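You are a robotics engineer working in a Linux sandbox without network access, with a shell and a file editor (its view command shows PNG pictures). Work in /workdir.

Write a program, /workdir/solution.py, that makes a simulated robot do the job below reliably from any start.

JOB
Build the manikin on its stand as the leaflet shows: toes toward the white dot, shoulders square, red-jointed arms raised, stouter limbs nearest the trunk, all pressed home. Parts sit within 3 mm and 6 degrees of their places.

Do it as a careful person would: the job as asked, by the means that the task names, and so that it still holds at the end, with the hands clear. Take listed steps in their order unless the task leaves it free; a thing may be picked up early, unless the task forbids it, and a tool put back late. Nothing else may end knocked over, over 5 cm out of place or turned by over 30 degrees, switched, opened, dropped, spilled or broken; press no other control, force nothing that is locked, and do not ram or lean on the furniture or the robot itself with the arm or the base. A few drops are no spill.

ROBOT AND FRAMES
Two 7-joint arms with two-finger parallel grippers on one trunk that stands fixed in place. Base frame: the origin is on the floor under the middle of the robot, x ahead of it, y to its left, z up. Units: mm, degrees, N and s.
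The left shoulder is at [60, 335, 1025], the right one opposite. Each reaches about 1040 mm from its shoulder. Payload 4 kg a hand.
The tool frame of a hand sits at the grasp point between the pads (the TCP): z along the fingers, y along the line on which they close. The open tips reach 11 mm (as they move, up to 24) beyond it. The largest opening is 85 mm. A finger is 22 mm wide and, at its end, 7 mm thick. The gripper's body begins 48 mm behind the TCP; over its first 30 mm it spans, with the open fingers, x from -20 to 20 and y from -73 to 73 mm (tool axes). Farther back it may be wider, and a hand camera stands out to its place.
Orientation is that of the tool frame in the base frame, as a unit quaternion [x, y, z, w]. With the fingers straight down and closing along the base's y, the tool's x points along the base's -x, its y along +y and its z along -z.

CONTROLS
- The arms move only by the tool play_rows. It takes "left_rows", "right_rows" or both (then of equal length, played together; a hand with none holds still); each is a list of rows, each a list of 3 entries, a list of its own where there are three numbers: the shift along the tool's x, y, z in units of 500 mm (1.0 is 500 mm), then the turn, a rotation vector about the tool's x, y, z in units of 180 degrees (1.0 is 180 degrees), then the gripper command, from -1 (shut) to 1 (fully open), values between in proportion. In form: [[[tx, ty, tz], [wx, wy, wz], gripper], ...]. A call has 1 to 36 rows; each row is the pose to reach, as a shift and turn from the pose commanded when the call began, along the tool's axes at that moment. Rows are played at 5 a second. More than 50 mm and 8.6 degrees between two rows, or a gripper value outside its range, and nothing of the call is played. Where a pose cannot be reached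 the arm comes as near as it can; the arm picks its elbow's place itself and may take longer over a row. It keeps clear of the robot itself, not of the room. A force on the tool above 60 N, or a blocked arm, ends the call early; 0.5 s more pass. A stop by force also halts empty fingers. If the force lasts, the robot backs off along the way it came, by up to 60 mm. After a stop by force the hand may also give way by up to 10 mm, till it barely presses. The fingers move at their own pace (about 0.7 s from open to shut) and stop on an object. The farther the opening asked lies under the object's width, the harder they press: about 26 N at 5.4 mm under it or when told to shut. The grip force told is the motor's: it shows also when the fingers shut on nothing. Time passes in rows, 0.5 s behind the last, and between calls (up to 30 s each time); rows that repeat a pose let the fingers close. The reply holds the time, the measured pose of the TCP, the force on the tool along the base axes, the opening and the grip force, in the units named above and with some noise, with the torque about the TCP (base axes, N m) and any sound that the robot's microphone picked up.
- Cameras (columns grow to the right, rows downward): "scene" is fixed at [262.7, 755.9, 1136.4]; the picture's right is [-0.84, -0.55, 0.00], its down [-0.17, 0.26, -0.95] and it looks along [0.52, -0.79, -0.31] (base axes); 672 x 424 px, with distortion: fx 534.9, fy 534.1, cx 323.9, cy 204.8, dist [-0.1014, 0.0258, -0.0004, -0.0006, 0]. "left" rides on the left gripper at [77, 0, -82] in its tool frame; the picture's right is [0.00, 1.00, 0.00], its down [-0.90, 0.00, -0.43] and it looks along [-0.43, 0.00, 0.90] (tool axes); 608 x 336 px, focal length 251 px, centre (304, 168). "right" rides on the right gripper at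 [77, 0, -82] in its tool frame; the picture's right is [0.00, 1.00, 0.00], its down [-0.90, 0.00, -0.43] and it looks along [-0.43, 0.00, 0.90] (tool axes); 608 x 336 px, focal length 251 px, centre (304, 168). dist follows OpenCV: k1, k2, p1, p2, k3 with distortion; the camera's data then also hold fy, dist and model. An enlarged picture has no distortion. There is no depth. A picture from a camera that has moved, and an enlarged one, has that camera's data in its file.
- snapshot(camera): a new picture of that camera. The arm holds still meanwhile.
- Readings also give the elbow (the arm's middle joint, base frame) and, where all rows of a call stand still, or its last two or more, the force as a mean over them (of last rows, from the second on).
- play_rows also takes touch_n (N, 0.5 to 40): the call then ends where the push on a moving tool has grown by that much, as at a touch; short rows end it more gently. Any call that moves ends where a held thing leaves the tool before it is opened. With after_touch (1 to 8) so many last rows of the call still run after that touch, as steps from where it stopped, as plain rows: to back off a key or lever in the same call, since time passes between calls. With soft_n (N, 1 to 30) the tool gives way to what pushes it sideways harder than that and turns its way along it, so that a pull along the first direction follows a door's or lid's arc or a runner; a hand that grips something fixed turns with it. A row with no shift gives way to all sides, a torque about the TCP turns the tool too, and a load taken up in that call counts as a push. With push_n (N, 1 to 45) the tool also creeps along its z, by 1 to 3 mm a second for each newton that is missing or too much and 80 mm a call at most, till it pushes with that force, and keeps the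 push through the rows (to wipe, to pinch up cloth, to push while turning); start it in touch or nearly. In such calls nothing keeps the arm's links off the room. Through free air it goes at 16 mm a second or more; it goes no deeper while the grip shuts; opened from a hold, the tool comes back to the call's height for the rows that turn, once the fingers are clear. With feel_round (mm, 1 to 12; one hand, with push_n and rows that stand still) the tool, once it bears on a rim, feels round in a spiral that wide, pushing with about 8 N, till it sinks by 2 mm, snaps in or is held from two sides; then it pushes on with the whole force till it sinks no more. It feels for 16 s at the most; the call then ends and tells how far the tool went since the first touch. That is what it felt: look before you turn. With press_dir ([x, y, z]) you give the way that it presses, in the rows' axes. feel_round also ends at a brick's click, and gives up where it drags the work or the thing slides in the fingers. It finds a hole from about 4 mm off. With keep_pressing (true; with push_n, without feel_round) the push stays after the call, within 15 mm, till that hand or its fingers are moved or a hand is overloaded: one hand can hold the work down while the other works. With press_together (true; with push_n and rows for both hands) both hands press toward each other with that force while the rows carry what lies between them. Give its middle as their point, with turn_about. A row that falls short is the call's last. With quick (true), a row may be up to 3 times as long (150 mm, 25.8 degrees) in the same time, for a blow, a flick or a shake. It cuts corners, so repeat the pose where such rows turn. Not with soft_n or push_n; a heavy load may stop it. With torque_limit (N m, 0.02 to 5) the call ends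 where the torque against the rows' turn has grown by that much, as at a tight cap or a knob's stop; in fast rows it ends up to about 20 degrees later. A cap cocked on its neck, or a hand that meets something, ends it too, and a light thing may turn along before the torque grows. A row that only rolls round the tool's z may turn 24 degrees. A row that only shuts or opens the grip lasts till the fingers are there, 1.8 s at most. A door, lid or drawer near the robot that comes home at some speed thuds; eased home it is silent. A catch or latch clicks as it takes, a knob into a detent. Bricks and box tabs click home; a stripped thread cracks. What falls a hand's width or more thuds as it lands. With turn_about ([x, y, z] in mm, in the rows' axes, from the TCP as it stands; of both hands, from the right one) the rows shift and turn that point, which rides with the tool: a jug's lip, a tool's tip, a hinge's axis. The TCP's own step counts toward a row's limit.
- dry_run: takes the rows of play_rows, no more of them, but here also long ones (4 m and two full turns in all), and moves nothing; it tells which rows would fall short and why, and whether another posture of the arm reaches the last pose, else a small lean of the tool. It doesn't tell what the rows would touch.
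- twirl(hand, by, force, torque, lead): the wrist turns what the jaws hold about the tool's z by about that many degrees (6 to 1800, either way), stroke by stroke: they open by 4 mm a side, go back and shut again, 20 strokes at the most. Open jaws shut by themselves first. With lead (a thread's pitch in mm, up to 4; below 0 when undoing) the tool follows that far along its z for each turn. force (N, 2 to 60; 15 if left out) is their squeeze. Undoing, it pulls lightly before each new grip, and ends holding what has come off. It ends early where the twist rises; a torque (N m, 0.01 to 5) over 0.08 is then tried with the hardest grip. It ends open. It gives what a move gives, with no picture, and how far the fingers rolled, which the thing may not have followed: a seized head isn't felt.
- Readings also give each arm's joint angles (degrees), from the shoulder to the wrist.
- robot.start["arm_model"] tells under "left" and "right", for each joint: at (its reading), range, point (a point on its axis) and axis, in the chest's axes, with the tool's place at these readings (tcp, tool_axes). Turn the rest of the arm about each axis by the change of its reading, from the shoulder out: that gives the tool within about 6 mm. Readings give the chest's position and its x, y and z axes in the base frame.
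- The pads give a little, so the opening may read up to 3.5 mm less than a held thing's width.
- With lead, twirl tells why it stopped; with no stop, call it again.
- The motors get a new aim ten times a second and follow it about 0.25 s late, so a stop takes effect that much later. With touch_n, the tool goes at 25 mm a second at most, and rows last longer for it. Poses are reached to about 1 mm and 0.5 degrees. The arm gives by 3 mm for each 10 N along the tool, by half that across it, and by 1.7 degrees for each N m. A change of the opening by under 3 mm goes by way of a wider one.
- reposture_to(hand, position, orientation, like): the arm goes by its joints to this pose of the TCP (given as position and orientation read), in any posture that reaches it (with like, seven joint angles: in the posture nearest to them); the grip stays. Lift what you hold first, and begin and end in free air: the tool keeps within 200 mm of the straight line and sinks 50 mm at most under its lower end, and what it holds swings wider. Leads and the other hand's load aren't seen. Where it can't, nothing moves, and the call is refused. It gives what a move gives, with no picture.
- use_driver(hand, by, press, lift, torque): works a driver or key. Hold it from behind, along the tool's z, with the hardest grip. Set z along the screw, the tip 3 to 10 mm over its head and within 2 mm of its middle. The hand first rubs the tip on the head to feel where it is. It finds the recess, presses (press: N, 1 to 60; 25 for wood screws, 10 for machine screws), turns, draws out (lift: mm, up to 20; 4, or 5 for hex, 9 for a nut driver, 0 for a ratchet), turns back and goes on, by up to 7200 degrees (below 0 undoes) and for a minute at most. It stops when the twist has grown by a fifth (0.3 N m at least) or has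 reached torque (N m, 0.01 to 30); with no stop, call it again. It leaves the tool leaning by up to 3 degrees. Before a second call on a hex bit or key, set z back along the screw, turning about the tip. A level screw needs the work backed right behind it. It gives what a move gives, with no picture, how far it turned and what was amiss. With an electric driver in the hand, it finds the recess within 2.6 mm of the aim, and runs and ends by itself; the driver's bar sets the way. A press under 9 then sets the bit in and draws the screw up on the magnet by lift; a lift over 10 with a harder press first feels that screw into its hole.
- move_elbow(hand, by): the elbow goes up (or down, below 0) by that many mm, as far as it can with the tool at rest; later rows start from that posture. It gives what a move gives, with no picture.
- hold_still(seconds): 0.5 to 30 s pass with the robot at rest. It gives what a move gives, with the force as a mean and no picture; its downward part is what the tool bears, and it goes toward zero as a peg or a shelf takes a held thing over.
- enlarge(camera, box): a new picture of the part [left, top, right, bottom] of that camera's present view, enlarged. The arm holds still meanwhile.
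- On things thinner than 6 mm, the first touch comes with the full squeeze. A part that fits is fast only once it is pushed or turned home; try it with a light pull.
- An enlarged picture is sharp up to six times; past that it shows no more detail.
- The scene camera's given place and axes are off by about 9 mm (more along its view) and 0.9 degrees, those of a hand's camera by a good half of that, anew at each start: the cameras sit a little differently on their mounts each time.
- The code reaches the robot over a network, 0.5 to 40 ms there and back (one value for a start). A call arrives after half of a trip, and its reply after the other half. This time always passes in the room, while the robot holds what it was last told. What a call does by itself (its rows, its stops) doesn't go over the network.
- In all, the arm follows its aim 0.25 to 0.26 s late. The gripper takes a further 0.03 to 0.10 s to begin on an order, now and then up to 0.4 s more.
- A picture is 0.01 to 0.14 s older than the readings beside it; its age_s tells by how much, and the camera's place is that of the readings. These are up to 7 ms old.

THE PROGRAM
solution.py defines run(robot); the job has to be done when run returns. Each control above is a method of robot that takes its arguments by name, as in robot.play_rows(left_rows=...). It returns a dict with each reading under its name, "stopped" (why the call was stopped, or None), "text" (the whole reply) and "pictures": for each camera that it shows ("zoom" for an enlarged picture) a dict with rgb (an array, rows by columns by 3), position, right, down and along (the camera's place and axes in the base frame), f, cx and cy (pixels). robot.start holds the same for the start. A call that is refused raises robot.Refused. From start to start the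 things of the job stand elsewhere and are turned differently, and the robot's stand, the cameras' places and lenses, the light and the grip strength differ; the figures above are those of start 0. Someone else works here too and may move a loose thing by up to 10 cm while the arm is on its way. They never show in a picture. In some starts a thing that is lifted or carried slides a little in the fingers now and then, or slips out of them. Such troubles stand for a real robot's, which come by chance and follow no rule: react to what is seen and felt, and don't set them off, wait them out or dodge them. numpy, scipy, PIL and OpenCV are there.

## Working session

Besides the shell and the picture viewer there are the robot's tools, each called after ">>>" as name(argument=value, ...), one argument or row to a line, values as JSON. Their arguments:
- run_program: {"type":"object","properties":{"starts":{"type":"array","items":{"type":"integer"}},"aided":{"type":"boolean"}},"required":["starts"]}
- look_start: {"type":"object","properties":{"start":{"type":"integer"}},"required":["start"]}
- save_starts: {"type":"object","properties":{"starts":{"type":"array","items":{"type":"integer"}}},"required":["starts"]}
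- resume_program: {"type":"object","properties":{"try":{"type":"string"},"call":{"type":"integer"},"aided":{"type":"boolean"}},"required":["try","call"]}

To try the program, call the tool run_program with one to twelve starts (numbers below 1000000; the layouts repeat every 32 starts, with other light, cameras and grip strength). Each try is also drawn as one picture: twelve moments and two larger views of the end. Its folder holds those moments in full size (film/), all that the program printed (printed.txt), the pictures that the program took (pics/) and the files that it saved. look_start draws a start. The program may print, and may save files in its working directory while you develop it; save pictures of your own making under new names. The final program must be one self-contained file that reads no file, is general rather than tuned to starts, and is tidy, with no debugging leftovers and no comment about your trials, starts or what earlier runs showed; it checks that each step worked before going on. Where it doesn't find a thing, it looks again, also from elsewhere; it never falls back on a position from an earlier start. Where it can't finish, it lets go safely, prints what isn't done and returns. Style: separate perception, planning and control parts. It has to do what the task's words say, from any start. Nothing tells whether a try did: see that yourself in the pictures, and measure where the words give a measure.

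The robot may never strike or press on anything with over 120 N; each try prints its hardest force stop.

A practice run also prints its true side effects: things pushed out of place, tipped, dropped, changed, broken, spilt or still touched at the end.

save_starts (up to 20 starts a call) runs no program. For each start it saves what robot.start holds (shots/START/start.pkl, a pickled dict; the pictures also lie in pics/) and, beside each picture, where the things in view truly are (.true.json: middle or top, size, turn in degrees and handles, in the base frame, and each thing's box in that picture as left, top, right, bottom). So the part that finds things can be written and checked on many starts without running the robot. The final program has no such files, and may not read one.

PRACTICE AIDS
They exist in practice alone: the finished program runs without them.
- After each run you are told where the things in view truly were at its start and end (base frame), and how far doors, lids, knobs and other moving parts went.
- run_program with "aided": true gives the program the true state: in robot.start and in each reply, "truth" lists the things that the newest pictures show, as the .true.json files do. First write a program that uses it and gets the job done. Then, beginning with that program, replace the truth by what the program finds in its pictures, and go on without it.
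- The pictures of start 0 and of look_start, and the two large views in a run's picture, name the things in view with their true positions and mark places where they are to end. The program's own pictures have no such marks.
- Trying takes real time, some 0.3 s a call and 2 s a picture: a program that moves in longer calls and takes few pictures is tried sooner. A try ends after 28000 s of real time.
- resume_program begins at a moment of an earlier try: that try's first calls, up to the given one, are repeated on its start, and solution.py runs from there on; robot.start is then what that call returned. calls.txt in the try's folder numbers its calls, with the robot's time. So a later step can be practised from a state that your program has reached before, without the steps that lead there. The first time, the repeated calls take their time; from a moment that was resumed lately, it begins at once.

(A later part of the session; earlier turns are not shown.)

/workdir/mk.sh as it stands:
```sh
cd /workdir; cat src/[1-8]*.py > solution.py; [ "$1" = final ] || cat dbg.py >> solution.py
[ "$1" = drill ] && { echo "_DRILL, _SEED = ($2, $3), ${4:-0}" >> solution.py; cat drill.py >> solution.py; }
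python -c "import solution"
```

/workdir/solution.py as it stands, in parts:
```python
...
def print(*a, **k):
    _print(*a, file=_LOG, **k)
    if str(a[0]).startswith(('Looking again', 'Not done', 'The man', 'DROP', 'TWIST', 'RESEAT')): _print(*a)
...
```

```bash
cd /workdir; head -130 runs/055_start7113/log.txt | cut -c1-190; grep -n "DEV foot" runs/055_start7113/log.txt
```

```text
  fit1 <genexpr> stand [-0.11  1.85 -0.    0.   -0.   -0.52] 0.91 [(368, 88), (344, 93)] at [769.37  10.1  757.24] tilt 0.0
  fit2 examine foot [ 0.19 -0.29  0.91  0.11  0.06  1.46] 0.87 [(153, 84), (131, 90)] at [762.79  -0.47 758.14] tilt 0.1
  DEV foot (12.5, 0) 1.3 False
  fit3 examine foot [-0.79 -1.23  0.91  0.04 -0.02 11.03] 0.96 [(105, 95), (83, 96)] at [776.13  20.55 758.15] tilt 0.0
  DEV foot (-12.5, 0) 9.8 True
  fit4 examine shin [ 0.47  0.11 -5.14  0.05  0.11 -0.  ] 0.09 [(157, 3), (59, 22)] at [762.93  -0.22 767.1 ] tilt 0.1
  DEV shin (12.5, 13) None False
  fit5 examine shin [-0.   -0.44 -0.9   0.03  0.14 -0.  ] 0.89 [(161, 95), (132, 81)] at [776.17  20.12 770.25] tilt 0.1
  DEV shin (-12.5, 13) 0.0 False
  MATS [(array([725.5, 284.5]), 87.4, array([240., 162.])), (array([ 714.4, -299.3]), 12.1, array([163., 240.]))]
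  id [ 555. -536.  754.] None
  SURVEY wanted {} lying []
STATE 223 3
 RESEAT foot 9.8 True
  fit6 see_part foot [ 0.03 -0.23 -0.01  0.   -0.    0.64] 1.00 [(114, 100)] at [776.3   20.39 758.13] tilt 0.0
  fit7 see_part foot [-0.1  -0.1  -0.03  0.   -0.    0.01] 0.99 [(144, 98)] at [776.19  20.3  758.1 ] tilt 0.0
  fingers right 0 29.4 34.3 [ 0.27 -0.12 -0.04] [  3.  69. -23.  60. 149. -32. -96.] 278.9
   >> right 281.3 nudge  ['heard: pop']
  above [0.35 0.11 3.73]
  fingers right 32.9 33.2 0.0 [ 0.11 -0.11 -0.04] [   5.   65.  -23.   68.  143.  -19. -100.] 284.4
  fit8 examine foot [-0.04  0.56  1.99  0.14 -0.26 -0.  ] 0.99 [(113, 98), (134, 99)] at [776.22  21.12 759.25] tilt 0.3
  DEV foot (-12.5, 0) 0.2 True
Looking again: the stand may have turned with the foot.
  fit9 <genexpr> stand [-0.3   0.56  0.    0.    0.    0.36] 0.92 [(377, 89), (351, 94)] at [769.09  10.69 757.24] tilt 0.0
  fit10 examine foot [ 0.12 -0.28  0.87  0.1   0.27  0.05] 0.91 [(153, 88), (139, 92)] at [762.39  -0.06 758.08] tilt 0.3
  DEV foot (12.5, 0) 1.3 False
  fit11 examine foot [-0.01  0.11  0.07 -0.   -0.01 -0.5 ] 0.98 [(107, 98), (96, 97)] at [775.84  21.24 759.32] tilt 0.0
  DEV foot (-12.5, 0) -0.3 True
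  fit12 examine shin [ 0.29 -0.11 -5.64  0.05  0.13 -0.  ] 0.12 [(153, 5), (59, 27)] at [762.54   0.11 766.61] tilt 0.1
  DEV shin (12.5, 13) None False
  fit13 examine shin [-0.12 -0.06 -0.53 -0.12 -0.   -0.  ] 0.93 [(162, 92), (132, 92)] at [775.77  21.08 771.79] tilt 0.1
  DEV shin (-12.5, 13) 0.0 False
  MATS [(array([725.7, 284.8]), 87.4, array([239., 162.])), (array([ 715. , -299.4]), 11.9, array([163., 241.]))]
  id [548. 298. 754.] None
  id [558. 471. 754.] None
  id [ 556. -536.  754.] None
  SURVEY wanted {} lying []
STATE 282 3
 RESEAT foot -0.3 True
  fit14 see_part foot [ 0.29  0.38 -0.01 -0.    0.   -0.01] 0.98 [(117, 98)] at [776.18  21.56 759.31] tilt 0.0
  fit15 see_part foot [ 0.09 -0.41 -0.03 -0.    0.    0.26] 0.99 [(141, 98)] at [776.28  21.18 759.28] tilt 0.0
  fingers right 0 29.6 35.0 [-0.02  0.05 -0.01] [-18.  89. -64.  77. 146.   1. -64.] 332.6
  above [0.09 0.21 2.34]
     [0.39 0.31 2.14] [-0.1 -0.1  1.3] 29.6 0
   >> right 335.0 nudge  ['heard: snap']
     [0.29 0.01 1.14] [2.2 1.5 3.1] 29.6 1
     unload [0.2 0.2 2.9] 29.6 1
     unload [ 0.6 -0.1  1.4] 29.6 1
  fingers right 33.1 33.3 0.1 [ 0.45 -0.16 -0.01] [-18.  89. -64.  77. 145.   1. -63.] 338.6
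  fit16 examine foot [-0.13 -0.17  1.03 -0.07 -0.11 -0.38] 0.95 [(112, 90), (142, 98)] at [775.74  20.96 758.29] tilt 0.1
  DEV foot (-12.5, 0) -0.5 False
STATE 303 3
PLAN shin right at [ 737. -203.  770.] az 10 47 lean 45 45 w 14.4 cost 0.2 0.3
  fit17 see_part shin [-0.24 -0.39  0.02  0.    0.    0.  ] 1.00 [(158, 100)] at [ 736.79 -203.29  748.36] tilt 0.0
  fit18 see_part shin [-0.06  0.28  0.04  0.    0.    0.  ] 1.00 [(166, 100)] at [ 736.73 -203.01  748.4 ] tilt 0.0
  fingers right 0 14.1 34.7 [-0.07  0.23  0.05] [-26.  76. -68. 103. 131.  54. -89.] 357.7
  fit19 see_bearers foot [ 0.26 -1.33  0.02 -0.    0.    0.  ] 0.96 [(112, 96)] at [762.56  -1.13 757.26] tilt 0.0
  fit20 see_bearers foot [-0.13  0.57  0.01  0.    0.   -0.  ] 0.95 [(92, 94)] at [762.43  -0.57 757.25] tilt 0.0
  fit21 register foot [ 0.16 -0.7   0.04 -0.    0.    0.  ] 1.00 [(81, 100)] at [762.59  -1.27 757.28] tilt 0.0
  fit22 see_held shin [ 0.8  -0.2  -0.42 -0.16 -0.34  0.  ] 0.89 [(117, 79), (115, 99)] at [744.96 -21.19 782.9 ] tilt 0.5
  above [-0.16  0.39  9.95]
   >> right 373.7 follow  ['heard: snap']
     [ 0.04  0.09 -0.55] [ 1.3 -0.2  0.8] 13.3 1
  fingers right 16.8 17.3 0.0 [ 0.35 -0.01  0.16] [-12.  75. -65.  79.  89.  26. -26.] 376.1
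  fit23 examine shin [ 0.15 -0.11  0.09 -0.11  0.14  0.  ] 0.95 [(192, 92), (110, 99)] at [762.52  -0.72 770.33] tilt 0.2
  DEV shin (12.5, 13) 0.0 False
  fit24 examine foot [-0.02  0.12  0.7   0.14 -0.09  0.22] 0.99 [(113, 98), (96, 100)] at [762.43  -0.4  757.94] tilt 0.2
  DEV foot (12.5, 0) 1.5 False
STATE 339 4
PLAN thigh left at [771. 373. 771.] az 0 -23 lean 45 45 w 19.6 cost 0.2 0.2
  fit25 see_part thigh [ 0.38  0.11  0.03 -0.    0.   -0.  ] 0.97 [(185, 96)] at [771.66 372.73 748.29] tilt 0.0
  fit26 see_part thigh [ 0.24  0.11  0.04  0.    0.   -0.  ] 0.97 [(180, 97)] at [771.9  372.84 748.34] tilt 0.0
  fingers left 0 19.1 34.6 [0.08 0.06 0.2 ] [ -30.   60.  -40.   98.  134.   27. -108.] 397.9
  fit27 see_bearers shin [-0.28  1.23  0.02 -0.    0.   -0.  ] 0.91 [(102, 91)] at [775.74  21.65 770.27] tilt 0.0
  fit28 see_bearers shin [ 0.3  -1.46  0.    0.    0.    0.  ] 0.97 [(58, 96)] at [776.04  20.18 770.25] tilt 0.0
  fit29 register shin [-0.56  0.98  0.49  0.    0.   -0.  ] 0.88 [(72, 87)] at [775.48  21.17 770.73] tilt 0.0
  fit30 see_held thigh [ 0.28  0.18 -0.08 -0.7  -0.24 -0.  ] 0.96 [(99, 96), (139, 95)] at [750.98  32.02 828.57] tilt 0.6
  above [ 0.05 -0.06  9.95]
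   >> left 412.4 follow stopped in row 9 (left hand): the force on the tool changed by as much ['heard: snap']
     [0.75 0.24 0.05] [-0.2  0.3  0. ] 19.1 1
  fingers left 22.6 22.4 0.2 [-0.01 -0.29 -0.19] [ 11.  53. -22.  83.  91.  13. -80.] 414.6
  fit31 examine thigh [-0.58  0.08  1.27  0.09  0.21 -0.  ] 0.91 [(154, 97), (202, 85)] at [775.38  20.3  815.51] tilt 0.2
  DEV thigh (-12.5, 57) 0.0 False
  fit32 examine foot [-0.74  0.37  1.57 -0.05 -0.03 -0.25] 0.94 [(95, 94), (79, 93)] at [775.29  20.52 758.82] tilt 0.1
  DEV foot (-12.5, 0) -0.8 False
STATE 374 5
PLAN thigh right at [ 774. -379.  771.] az 0 57 lean 45 45 w 19.6 cost 0.2 0.4
  fit33 see_part thigh [-0.32 -0.25  0.03  0.    0.   -0.  ] 0.98 [(180, 97)] at [ 774.1  -379.39  748.38] tilt 0.0
  fit34 see_part thigh [-0.04 -0.12  0.04  0.    0.   -0.  ] 0.98 [(187, 98)] at [ 774.07 -379.51  748.43] tilt 0.0
  fingers right 0 18.7 34.3 [-0.12  0.01  0.01] [-41.  74. -66.  98. 127.  45. -82.] 431.0
  fit35 see_bearers shin [0.03 0.18 0.   0.   0.   0.  ] 0.94 [(145, 94)] at [762.48  -0.61 770.24] tilt 0.0
  fit36 see_bearers shin [ 0.23 -0.07  0.    0.    0.    0.  ] 0.95 [(40, 95)] at [762.71  -0.68 770.25] tilt 0.0
  fit37 register shin [-0.2  -0.09 -0.12 -0.    0.    0.  ] 0.94 [(96, 93)] at [762.5   -0.77 770.12] tilt 0.0
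  fit38 see_held thigh [-0.12  0.04 -0.36 -0.5  -0.3  -0.  ] 0.96 [(95, 92), (110, 98)] at [747.91 -24.3  827.59] tilt 0.8
  above [-0.25  0.32 10.4 ]
   >> right 446.0 follow  ['heard: snap']
     [ 0.05 -0.08  0.  ] [-0.2 -1.4  2.7] 18.7 1
     unload [ 0.2 -0.9  0.9] 18.7 1
  fingers right 22.2 22.1 0.0 [-0.14  0.17 -0.08] [-16.  80. -81.  72.  76.  39.   3.] 449.4
  fit39 examine thigh [-0.08  0.14  0.18 -0.01  0.17  0.  ] 0.88 [(212, 83), (118, 96)] at [762.56  -0.55 814.42] tilt 0.2
  DEV thigh (12.5, 57) 0.0 False
  fit40 examine foot [-0.3   0.44  0.72  0.14 -0.06 -0.06] 0.99 [(109, 99), (70, 98)] at [762.4   -0.23 757.96] tilt 0.2
  DEV foot (12.5, 0) 1.5 False
STATE 406 6
PLAN hip block left at [767. 283. 759.] az -2 -33 lean 45 45 w 43.7 cost 0.6 0.9
  fit41 see_part hip block [ 0.5  -0.36  0.01  0.    0.   -0.08] 0.97 [(208, 97)] at [767.67 282.57 748.29] tilt 0.0
  fit42 see_part hip block [ 0.33  0.15  0.07  0.    0.   -0.05] 0.95 [(202, 95)] at [768.   282.71 748.36] tilt 0.0
  fingers left 0 40.8 34.5 [-0.1   0.09  0.18] [ -21.   64.  -43.   98.  134.   35. -110.] 468.0
  fit43 see_bearers thigh [0.09 1.16 0.03 0.   0.   0.  ] 0.89 [(254, 89)] at [776.39  21.46 814.27] tilt 0.0
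  fit44 see_bearers thigh [ 0.05 -1.37  0.01  0.    0.    0.  ] 0.98 [(126, 97)] at [776.44  20.09 814.25] tilt 0.0
  fit45 register thigh [-0.06  1.54 -0.04  0.    0.    0.  ] 0.89 [(190, 89)] at [776.39  21.64 814.2 ] tilt 0.0
  fit46 see_held hip block [ 0.29  0.31  0.07 -0.12 -0.25  0.61] 0.96 [(132, 93), (133, 98)] at [745.21  24.16 881.89] tilt 0.2
  above [ 0.31 -0.35 16.88]
     [-0.09 -0.05  0.18] [-0.8  0.5  3.6] 40.8 0
     [ 0.31 -0.05  0.08] [-0.9  0.7  5.5] 40.8 0
     [ 0.11 -0.55 -0.02] [-0.8  0.8  8.1] 40.8 0
     unload [-0.2  0.   3.3] 40.8 0
     unload [0.5 0.4 1.6] 40.8 0
  fingers left 44.3 44.9 0.1 [ 0.    0.14 -0.04] [  22.   48.    2.   82.  118.  -12. -111.] 490.7
  fit47 examine hip block [-0.88 -0.06  1.32  0.01  0.05 -0.39] 0.99 [(147, 98), (149, 99)] at [768.76   9.55 861.56] tilt 0.0
  DEV hip block (0, 103) -0.3 False
STATE 440 7
PLAN waist ball left at [690. 336. 755.] az 0 -23 lean 45 45 w 22.7 cost 1.8 2.3
  fit48 see_part waist ball [ 0.06 -0.18  0.04  0.    0.    0.  ] 0.99 [(157, 99)] at [689.9  336.25 748.32] tilt 0.0
  fit49 see_part waist ball [ 0.17 -0.14  0.04 -0.    0.    0.  ] 0.95 [(154, 95)] at [690.08 336.11 748.37] tilt 0.0
  fingers left 0 22.9 35.2 [0.62 0.55 0.67] [ -28.   58.  -40.  114.  147.   39. -126.] 506.4
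  fit50 see_bearers hip block [-0.41  1.54  0.05  0.   -0.   -0.  ] 1.00 [(122, 100)] at [769.24  11.14 860.29] tilt 0.0
  fit51 see_bearers hip block [ 0.14 -1.76  0.02 -0.   -0.    0.  ] 1.00 [(74, 100)] at [769.37   9.39 860.26] tilt 0.0
  fit52 register hip block [-0.58  0.47  1.09  0.   -0.    0.  ] 0.99 [(152, 99)] at [768.79   9.85 861.34] tilt 0.0
  fit53 see_held waist ball [ 0.36  0.21 -1.22 -0.74 -0.13  0.  ] 0.95 [(108, 94), (35, 97)] at [744.61  21.53 895.23] tilt 0.9
3:  DEV foot (12.5, 0) 1.3 False
5:  DEV foot (-12.5, 0) 9.8 True
22:  DEV foot (-12.5, 0) 0.2 True
26:  DEV foot (12.5, 0) 1.3 False
28:  DEV foot (-12.5, 0) -0.3 True
51:  DEV foot (-12.5, 0) -0.5 False
68:  DEV foot (12.5, 0) 1.5 False
85:  DEV foot (-12.5, 0) -0.8 False
103:  DEV foot (12.5, 0) 1.5 False
290:  DEV foot (12.5, 0) 1.2 False
292:  DEV foot (-12.5, 0) -0.7 False
```

```bash
cd /workdir; cat src/3_finding.py; diff -r src_v41 src
```

```text
def plan_view(view, image, height, xs, ys):
    """An image of the view, laid flat on a level plane over the grid xs, ys."""
    grid = np.dstack(np.meshgrid(xs, ys, [height], indexing="ij"))
    return cv2.remap(image, view.project(grid).astype(np.float32), None, cv2.INTER_LINEAR, borderMode=cv2.BORDER_REPLICATE)


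def spot_stand(view, table):
    """Roughly where the middle of the stand's top is: the most disc-like patch of brown on the table."""
    xs, ys = np.arange(520, 960, 3.0), np.arange(-420, 420, 3.0)
    brown = plan_view(view, np.clip(view.warmth - view.yellowness, 0, 1), table + STAND_HEIGHT / 2, xs, ys)
    radius = np.hypot(*np.mgrid[-27:28, -27:28]) * 3
    disc, ring = radius < STAND_RADIUS - 6, (radius > STAND_RADIUS + 10) & (radius < 81)
    match = cv2.filter2D(brown, -1, disc / disc.sum() - ring / ring.sum())
    row, column = np.unravel_index(match.argmax(), match.shape)
    return np.array([xs[row], ys[column], table + STAND_HEIGHT]) if match.max() > 0.2 else None


def find_stand(view, middle, others=()):
    """Fits the stand near that middle: first its rim, then the white dot and the pins."""
    disc = Body(Kind("disc", 0, STAND.pieces[0]), shift(middle + (0, 6, 0)))
    disc = fit(disc, [view], [5, 5, 6, 0, 0, 0], others).body
    poses = [disc.pose @ shift(0, -6, 0) @ turn("z", yaw) @ shift(0, 6, 0) for yaw in range(0, 360, 3)]
    circle = np.c_[np.cos(np.arange(12) * np.pi / 6), np.sin(np.arange(12) * np.pi / 6), np.zeros(12)]
    inner, outer = (cv2.remap(np.log(view.rgb[..., 2] + 8), view.project(apply(np.array(poses), STAND.pieces[1].centre + r * circle))
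                              .astype(np.float32), None, cv2.INTER_LINEAR, borderMode=cv2.BORDER_REPLICATE) for r in (3, 10))
    stand = Body(STAND, poses[np.argmax(inner.mean(1) - outer.mean(1))])
    return fit(stand, [view], [2, 2, 2, 0.5, 0.5, 3], others)


def find_tcp(pictures):
    """Where the TCP lies in a hand camera's frame, by its pictures of the fully open fingers; None if they don't tell."""
    views = [View(picture, Mount()) for picture in pictures]
    for view in views:
        view.told = CAMERA_MOUNT
    knuckles = Body(Kind("knuckles", 360, *[block(*box) for box in gripper_boxes(85)[[3, 7, 8]]]), np.eye(4))
    found = fit(Body(Kind("pads", 360, pad(1), pad(-1)), np.eye(4)), views, [4, 4, 4, 0, 0, 0], [knuckles])
    return apply(inverse(CAMERA_MOUNT), found.body.pose[:3, 3]) if found.good else None


def calibrate(sightings, mounts):
    """Sets the mounts so that all sightings (view, fitted stand) agree, and gives the stand."""
    seen = [inverse(view.pose) @ stand.pose for view, stand in sightings]
    level = levelled(sightings[0][1].pose)

    def misses(x):
        mounts[0].step, mounts[1].step, mounts[1].offset = x[:6], x[6:12], x[12:15]
        stand = level @ pose_of([*x[15:18], 0, 0, x[18]])
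        out = [x[:15] / ([4] * 3 + [0.4] * 3 + [4] * 3 + [0.4] * 3 + [1] * 3)]
        for (view, _), relative in zip(sightings, seen):
            found = view.pose @ relative
            miss, ray = found[:3, 3] - stand[:3, 3], unit(stand[:3, 3] - view.pose[:3, 3])
            out += [np.cross(ray, miss) / 0.15, [ray @ miss / 1.0], step_of(inverse(stand) @ found)[3:] / (0.6, 0.6, 0.25)]
        return np.concatenate(out)

    start = np.r_[mounts[0].step, mounts[1].step, mounts[1].offset, np.zeros(4)]
    x = least_squares(misses, least_squares(misses, start).x, loss="soft_l1", f_scale=1.5).x
    return Body(STAND, level @ pose_of([*x[15:18], 0, 0, x[18]])), np.sqrt(np.mean(misses(x) ** 2))


def find_mats(view, table):
    """The blue mats that lie wholly in the view."""
    xs, ys = np.arange(540, 960, 2.0), np.arange(-560, 560, 2.0)
    warmth = plan_view(view, view.warmth, table + MAT_HEIGHT, xs, ys)
    blue = cv2.morphologyEx((warmth < np.median(warmth) - 0.27).astype(np.uint8), cv2.MORPH_OPEN, np.ones((5, 5), np.uint8))
    for contour in cv2.findContours(blue, cv2.RETR_EXTERNAL, cv2.CHAIN_APPROX_SIMPLE)[0]:
        (row, column), (length, width), angle = cv2.minAreaRect(contour[..., ::-1].copy())
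        pose = shift(xs[0] + 2 * row, ys[0] + 2 * column, table) @ turn("z", angle)
        mat = Body(Kind("mat", 180, block((-length, -width, 0), (length, width, MAT_HEIGHT))), pose)
        if min(length, width) > 40 and view.shows(view.project(apply(pose, mat.kind.points))).all():
            yield mat


@dataclass
class Patch:
    """A patch of wood colour in a view: its pixels, their middle, and about where that lies."""
    rows: np.ndarray
    columns: np.ndarray
    pixel: np.ndarray
    spot: np.ndarray
    whole: bool


def wood_in(view, ground, known):
    """Where a view shows wood that the known bodies don't explain, and where it shows those bodies."""
    scale = view.scale(view.on_level(view.size / 2, ground.table))
    window = np.ones((int(50 * scale) | 1,) * 2, np.uint8)
    red = view.rgb[..., 0].copy()
    backdrop, shade = (cv2.morphologyEx(cv2.medianBlur(image, 5), cv2.MORPH_OPEN, window) for image in (view.warmth, red))
    glaring = red > np.clip(shade + 60, 220, 245)
    wood = glaring | (view.warmth - backdrop > 0.22 + 0.35 * np.clip(-backdrop, 0, 1))
    brush = np.ones((3, 3), np.uint8)
    stand, parts = (cv2.dilate(view.silhouette(bodies).astype(np.uint8), brush, iterations=int(scale) + 1) > 0
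                    for bodies in ([ground.stand], [body for body in known if body is not ground.stand]))
    if (stand & ~parts).any():
        warmth, yellowness, _ = np.median(view.tones[stand & ~parts], 0)
        wood[stand] = ((abs(view.yellowness - yellowness) > 0.1) & (view.warmth > 0.5 * warmth))[stand]
    return cv2.morphologyEx((wood & ~parts).astype(np.uint8), cv2.MORPH_OPEN, brush), parts


def patches(view, ground, known):
    """The patches of wood colour, of a part's size, that the known bodies don't explain."""
    count, labels, boxes, middles = cv2.connectedComponentsWithStats(wood_in(view, ground, known)[0])
    for label in range(1, count):
        left, top, width, height, area = boxes[label]
        spot = view.on_level(middles[label], ground.table + 15)
        if 45 < area / view.scale(spot) ** 2 < 4000:
            rows, columns = np.nonzero(labels == label)
            if np.percentile(view.warmth[rows, columns], 85) > WOOD_WARMTH:
                whole = view.shows(np.array([[left, top], [left + width, top + height]]), 2).all()
                yield Patch(rows, columns, middles[label], spot, whole)


def overlap(body, view, patch):
    """How well a body's silhouette covers a patch, and its pose slid along the ground to where it does so best."""
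    corner = np.array([patch.columns.min(), patch.rows.min()]) - 40
    drawn = np.zeros((np.ptp(patch.rows) + 80, np.ptp(patch.columns) + 80), np.uint8)
    for piece in body.kind.pieces[::-1]:
        hull = cv2.convexHull(((view.project(apply(body.pose, piece.points)) - corner) * 8).astype(np.int32))
        cv2.fillConvexPoly(drawn, hull, 1 if piece.material == "steel" else 2, shift=3)
    moments = cv2.moments((drawn == 2).astype(np.uint8))
    middle = np.array([moments["m10"], moments["m01"]]) / max(moments["m00"], 1)
    move = (patch.pixel - corner - middle).round().astype(int)
    covered = np.roll(drawn, move[::-1], (0, 1))[patch.rows - corner[1], patch.columns - corner[0]]
    slide = view.on_level(patch.pixel, body.centre[2]) - view.on_level(middle + corner, body.centre[2])
    return (covered == 2).sum() / (moments["m00"] + (covered == 0).sum()), shift(slide) @ body.pose


def find_standing(view, patch, kinds, ground, others):
    """The part of these kinds that, standing on a mat, explains a patch best; None where none does."""
    guesses = []
    for kind in kinds:
        rise = kind.centre[2] * UP
        spot = view.on_level(patch.pixel, ground.table + MAT_HEIGHT + rise[2]) - rise
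        tried = [(*overlap(Body(kind, kind.set_down(turn("z", heading), spot)), view, patch), kind)
                 for heading in range(0, max(kind.period, 1), 15)]
        guesses += sorted(tried, key=lambda guess: -guess[0])[:1 + (kind is FOOT)]
    guesses.sort(key=lambda guess: -guess[0])
    results = [(1.5, None)]
    for share, pose, kind in guesses[:5]:
        if share > max(0.5, guesses[0][0] - 0.1):
            found = fit(Body(kind, pose), [view], [1, 1, 0.3, 0, 0, 6 * (kind.period > 0)], others)
            if found.good:
                results.append((found.support + overlap(found.body, view, patch)[0], found.body))
    return max(results, key=lambda result: result[0])[1]


class Hull:
    """The room about a spot that unexplained wood may fill, as several views have it."""
    CELL = 1.5

    def __init__(self, views, spot, ground, known):
        self.cells = np.moveaxis(np.mgrid[-51:52:self.CELL, -51:52:self.CELL, -3:70:self.CELL], 0, -1) + (*spot[:2], ground.table)
        votes = []
        for view in views:
            wood, hidden = wood_in(view, ground, known)
            vote = np.pad(np.where(wood, view.warmth > WOOD_WARMTH, -1) * ~hidden, 1)
            pixels = np.clip(view.project(self.cells).round().astype(int) + 1, 0, view.size + 1)
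            votes.append(vote[pixels[..., 1], pixels[..., 0]])
        agreed = np.maximum(np.sum(votes, 0), 0) / np.maximum(np.abs(votes).sum(0), 0.6 * len(views))
        over_table = (self.cells[..., 2] > ground.level(self.cells, -2)) & (self.cells[..., 0] > TABLE_EDGE + 3)
        self.filled = gaussian_filter(agreed ** 2 * over_table, 0.8, mode="constant")

    def holds(self, points):
        """How surely wood lies at these points."""
        index = ((points - self.cells[0, 0, 0]) / self.CELL).round().astype(int)
        return self.filled[tuple(np.moveaxis(np.clip(index, 0, np.array(self.filled.shape) - 1), -1, 0))]

    def filling(self, kind, poses):
        """How surely wood lies all through a part, at each of these poses."""
        return self.holds(apply(poses, kind.core)).mean(-1)

    def best_pose(self, kind):
        """The pose in which a part fills the hull best."""
        random = np.random.default_rng(0)
        chance = gaussian_filter(self.filled, 2).ravel() ** 4 + 1e-12
        steps = np.c_[random.choice(self.cells.reshape(-1, 3), 20000, p=chance / chance.sum()),
                      Rotation.from_quat(random.normal(size=(20000, 4))).as_rotvec(degrees=True)]
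        for scatter in (2, 1.4, 1, 0.6, 0.3, 0):
            best = steps[np.argsort(-self.filling(kind, pose_of(steps) @ shift(-kind.centre)))[:60]]
            steps = np.vstack([best, np.repeat(best, 50, 0) + random.normal(size=(3000, 6)) * scatter * (1, 1, 1, 6, 6, 6)])
        return pose_of(best[0]) @ shift(-kind.centre)

    def resting_poses(self, kind, spot):
        """For each way in which a part rests, its best pose near that spot on the ground, and its best pose end for end."""
        shifts = np.array([shift(x, y, 0) for x, y in itertools.product(np.arange(-6, 6.1, 1.5), repeat=2)])
        for rest in kind.rests:
            poses = np.array([shifts @ kind.set_down(turn("z", heading) @ rest, spot) for heading in range(0, 360, 10)])
            filling = self.filling(kind, poses)
            best = filling.max(1).argmax()
            for heading in (best, best - 18)[:1 if rest is kind.rests[0] and kind.period < 360 else 2]:
                yield poses[heading, filling[heading].argmax()]

    def likely(self, kind, poses):
        """Those of the poses that fill the hull well, as bodies."""
        poses = np.array(list(poses))
        filling = self.filling(kind, poses)
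        return [Body(kind, poses[index]) for index in np.argsort(-filling)[:8] if filling[index] > max(0.35, 0.65 * filling.max())]


def quarter_turns(kind):
    """The quarter and half turns about a part's middle that each give it another look."""
    turns = {}
    for rotation in Rotation.create_group("O").as_matrix().round():
        across = {0: 0 * UP, 180: abs(rotation[:, 0]), 360: rotation[:, 0]}[kind.period]
        turns[(*rotation[:, 2], *across)] = shift(kind.centre) @ frame(rotation) @ shift(-kind.centre)
    return np.array(list(turns.values()))


def tumble(body, views, others):
    """Fits a body that is free to shift and turn every way, over again while it gains."""
    best = Fit(body, [])
    for _ in range(4):
        about = best.body.pose @ shift(body.kind.centre)
        found = fit(best.body, views, [1.2, 1.2, 1.5, 5, 5, 8 * (body.kind.period > 0)], others, about)
        if found.support < best.support + 0.02:
            break
        best = found
    return best


def settled(body, ground):
    """The body in the nearest pose in which it lies still on level ground."""
    up = body.pose[2, :3]
    ups = np.concatenate([(rest @ alike(body.kind))[:, 2, :3] for rest in body.kind.rests])
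    nearest = ups[np.argmax(ups @ up)]
    tip = pose_of(np.r_[0, 0, 0, np.cross(nearest, up) / np.sinc(angle_between(nearest, up) / 180) * 180 / np.pi])
    return Body(body.kind, body.kind.set_down(frame(body.pose[:3, :3]) @ tip, np.r_[body.centre[:2], ground.level(body.centre)]))


def is_borne(body, ground, others):
    """Whether a body can lie where it is: not in the ground, and on it or against something."""
    gap = (body.points[:, 2] - ground.level(body.points, -2)).min()
    return gap > -2.5 and (gap < 3 or any(np.linalg.norm(other.centre - body.centre) < other.kind.radius + body.kind.radius
                                          for other in others + ground.pegs))


def find_fallen(views, spot, kinds, ground, others):
    """The part of these kinds that the views show near a spot, however it lies; None where they show none."""
    def lying(body):
        found = fit(body, views, [1.2, 1.2, 0.3, 0, 0, 5], others)
        return found.support + 0.03, found.body

    hull, results = Hull(views, spot, ground, others), [(0.72, None)]
    for kind in kinds:
        guess = Body(kind, hull.best_pose(kind))
        below = np.r_[guess.centre[:2], ground.level(guess.centre)]
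        tried = [lying(body) for body in hull.likely(kind, hull.resting_poses(kind, below))]
        if all(support < 0.95 for support, _ in tried):
            for body in hull.likely(kind, guess.pose @ quarter_turns(kind)):
                free = tumble(body, views, others)
                tried += [(free.support, free.body), lying(settled(free.body, ground))]
        results += [(support, body) for support, body in tried if is_borne(body, ground, others)]
    return max(results, key=lambda result: result[0])[1]


diff -r src_v41/1_model.py src/1_model.py
301a302,304
>     def has(self, kind):
>         return any(part.kind is kind for part in self.parts.values())
> 
diff -r src_v41/2_perception.py src/2_perception.py
172a173,176
>     def beats(self, other):
>         """Whether it fits clearly better, and not merely by hiding more of its outline."""
>         return self.merit > other.merit + 0.06 and self.support * self.length > 1.05 * other.support * other.length
> 
diff -r src_v41/5_control.py src/5_control.py
109a110,115
>     def pull_to(self, pose):
>         """Raises the held part a little on its pin, with a pull that grows till its catch lets go."""
>         self.go(pose)
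>         self.settle(pose, (3, 3, 1.7))
>         self.snaps = 0
> 
209a216,217
>             if push > 5 and not self.on_pin:  # it may be just slipping off its rim into place
>                 push = arm.ease(self.rest, 0)[2]
diff -r src_v41/6_job.py src/6_job.py
238c238
<         load, jaws, found = arm.load, arm.pose[:3, 1], None
---
>         load, jaws = arm.load, arm.pose[:3, 1]
243,252c243,256
<         near, wide = [1, 0.5, 1, 3, 1, spin], [2.5, 0.7, 2.5, 4, 5, 2 * spin]
<         tries = [(load.pose, spread) for spread in (near, wide, [5, 1, 5, 4, 10, 3 * spin])]
<         tries += [(about @ turn("y", swing) @ inverse(about) @ load.pose, wide) for swing in (20, -20, 40, -40)]
<         tries += [(load.pose @ turn("z", roll), wide) for roll in (-35, 35, -70, 70) if load.kind is HAND]
<         for pose, spread in tries:
<             looser = fit(Body(load.kind, pose), views, spread, others, about)
<             if found is None or looser.merit > found.merit + 0.06:
<                 found = looser
<             if found.support > 0.87:
<                 break
---
>         near, wide, far = [1, 0.5, 1, 3, 1, spin], [2.5, 0.7, 2.5, 4, 5, 2 * spin], [5, 1, 5, 4, 10, 3 * spin]
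> 
>         def bettered(found, tries):
>             for pose, spread in tries:
>                 if found.support <= 0.87:
>                     rival = fit(Body(load.kind, pose), views, spread, others, about)
>                     found = rival if rival.beats(found) else found
>             return found
> 
>         found = bettered(fit(load, views, near, others, about), [(load.pose, wide), (load.pose, far)])
>         if found.merit < 0.72:
>             found = bettered(found, [(about @ turn("y", swing) @ inverse(about) @ load.pose, wide) for swing in (20, -20, 40, -40)])
>         if load.kind is HAND:
>             found = bettered(found, [(load.pose @ turn("z", roll), wide) for roll in (-35, 35, -70, 70)])
271c275,277
<         """Notes what the views show at a place: whether a part is there, how it is turned, and whether it stands proud."""
---
>         """Notes what the views show at a place: whether a part is there, how it is turned, and whether it stands proud.
> 
>         A turned foot can be seated anew for as long as the hip block doesn't join the legs."""
279c285,286
<             if gap > 2.5 or not known:
---
>             twist = figure.twist(found.body)
>             if gap > 2.5 or not known or abs(twist) > 4 and kind is FOOT and not figure.has(HIP):
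281c288
<             figure.put(place, kind, figure.twist(found.body), max(gap, 0) * (place in self.unpressed))
---
>             figure.put(place, kind, twist, max(gap, 0) * (place in self.unpressed))
284a292,298
>     def check_foot(self, place):
>         """Makes sure that a foot has stayed square and home under the leg that is being built on it."""
>         parts = self.work.figure.parts
>         self.examine(place, FOOT, self.work.look(parts[place].points))
>         if place in self.unpressed or place not in parts:
>             raise Setback("a foot is not as it was under its leg")
> 
370a385,386
>         if kind in (SHIN, THIGH):
>             self.check_foot((place[0], 0))
373c389
<         """Grips a part that sits loose on its pin, and turns it square, raised off its catch, or presses it home."""
---
>         """Grips a part that sits loose or turned on its pin, and turns it square, raised off its catch, or presses it home."""
387,388c403,405
<                 turns = [turn("z", angle) for angle in np.linspace(0, -twist, int(abs(twist) / 3) + 2)]
<                 arm.go(*[shift(2.5 * UP) @ part.pose @ turned @ grasp.tool for turned in turns])
---
>                 raised = shift(2.5 * UP) @ part.pose
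>                 arm.pull_to(raised @ grasp.tool)
>                 arm.go(*[raised @ turn("z", angle) @ grasp.tool for angle in np.linspace(0, -twist, int(abs(twist) / 3) + 2)[1:]])
```

```bash
cd /workdir; sh mk.sh final; rm -rf src_v56; cp -r src src_v56; md5sum solution.py; python -m pyflakes solution.py 2>&1 | head; for d in runs/04[4-9]* runs/05[0-5]*; do rm -rf $d/pics; done; python -c "
import random; random.seed(5)
print([32*random.randrange(2000,30000)+l for l in (0,2,3,5,7,8,10,12,13,15,16,17)])
print([32*random.randrange(2000,30000)+l for l in (19,20,21,23,24,26,28,30,9,31,1,14)])"
```

```text
abebee1ac36fa5776e7ea8d8a3303b44  solution.py
python3.13: No module named pyflakes
[717152, 331842, 841795, 439941, 897799, 787976, 946378, 839820, 747693, 619791, 94416, 945169]
[552243, 877652, 325141, 744503, 118392, 228474, 182716, 453854, 555849, 322559, 463233, 634158]
```

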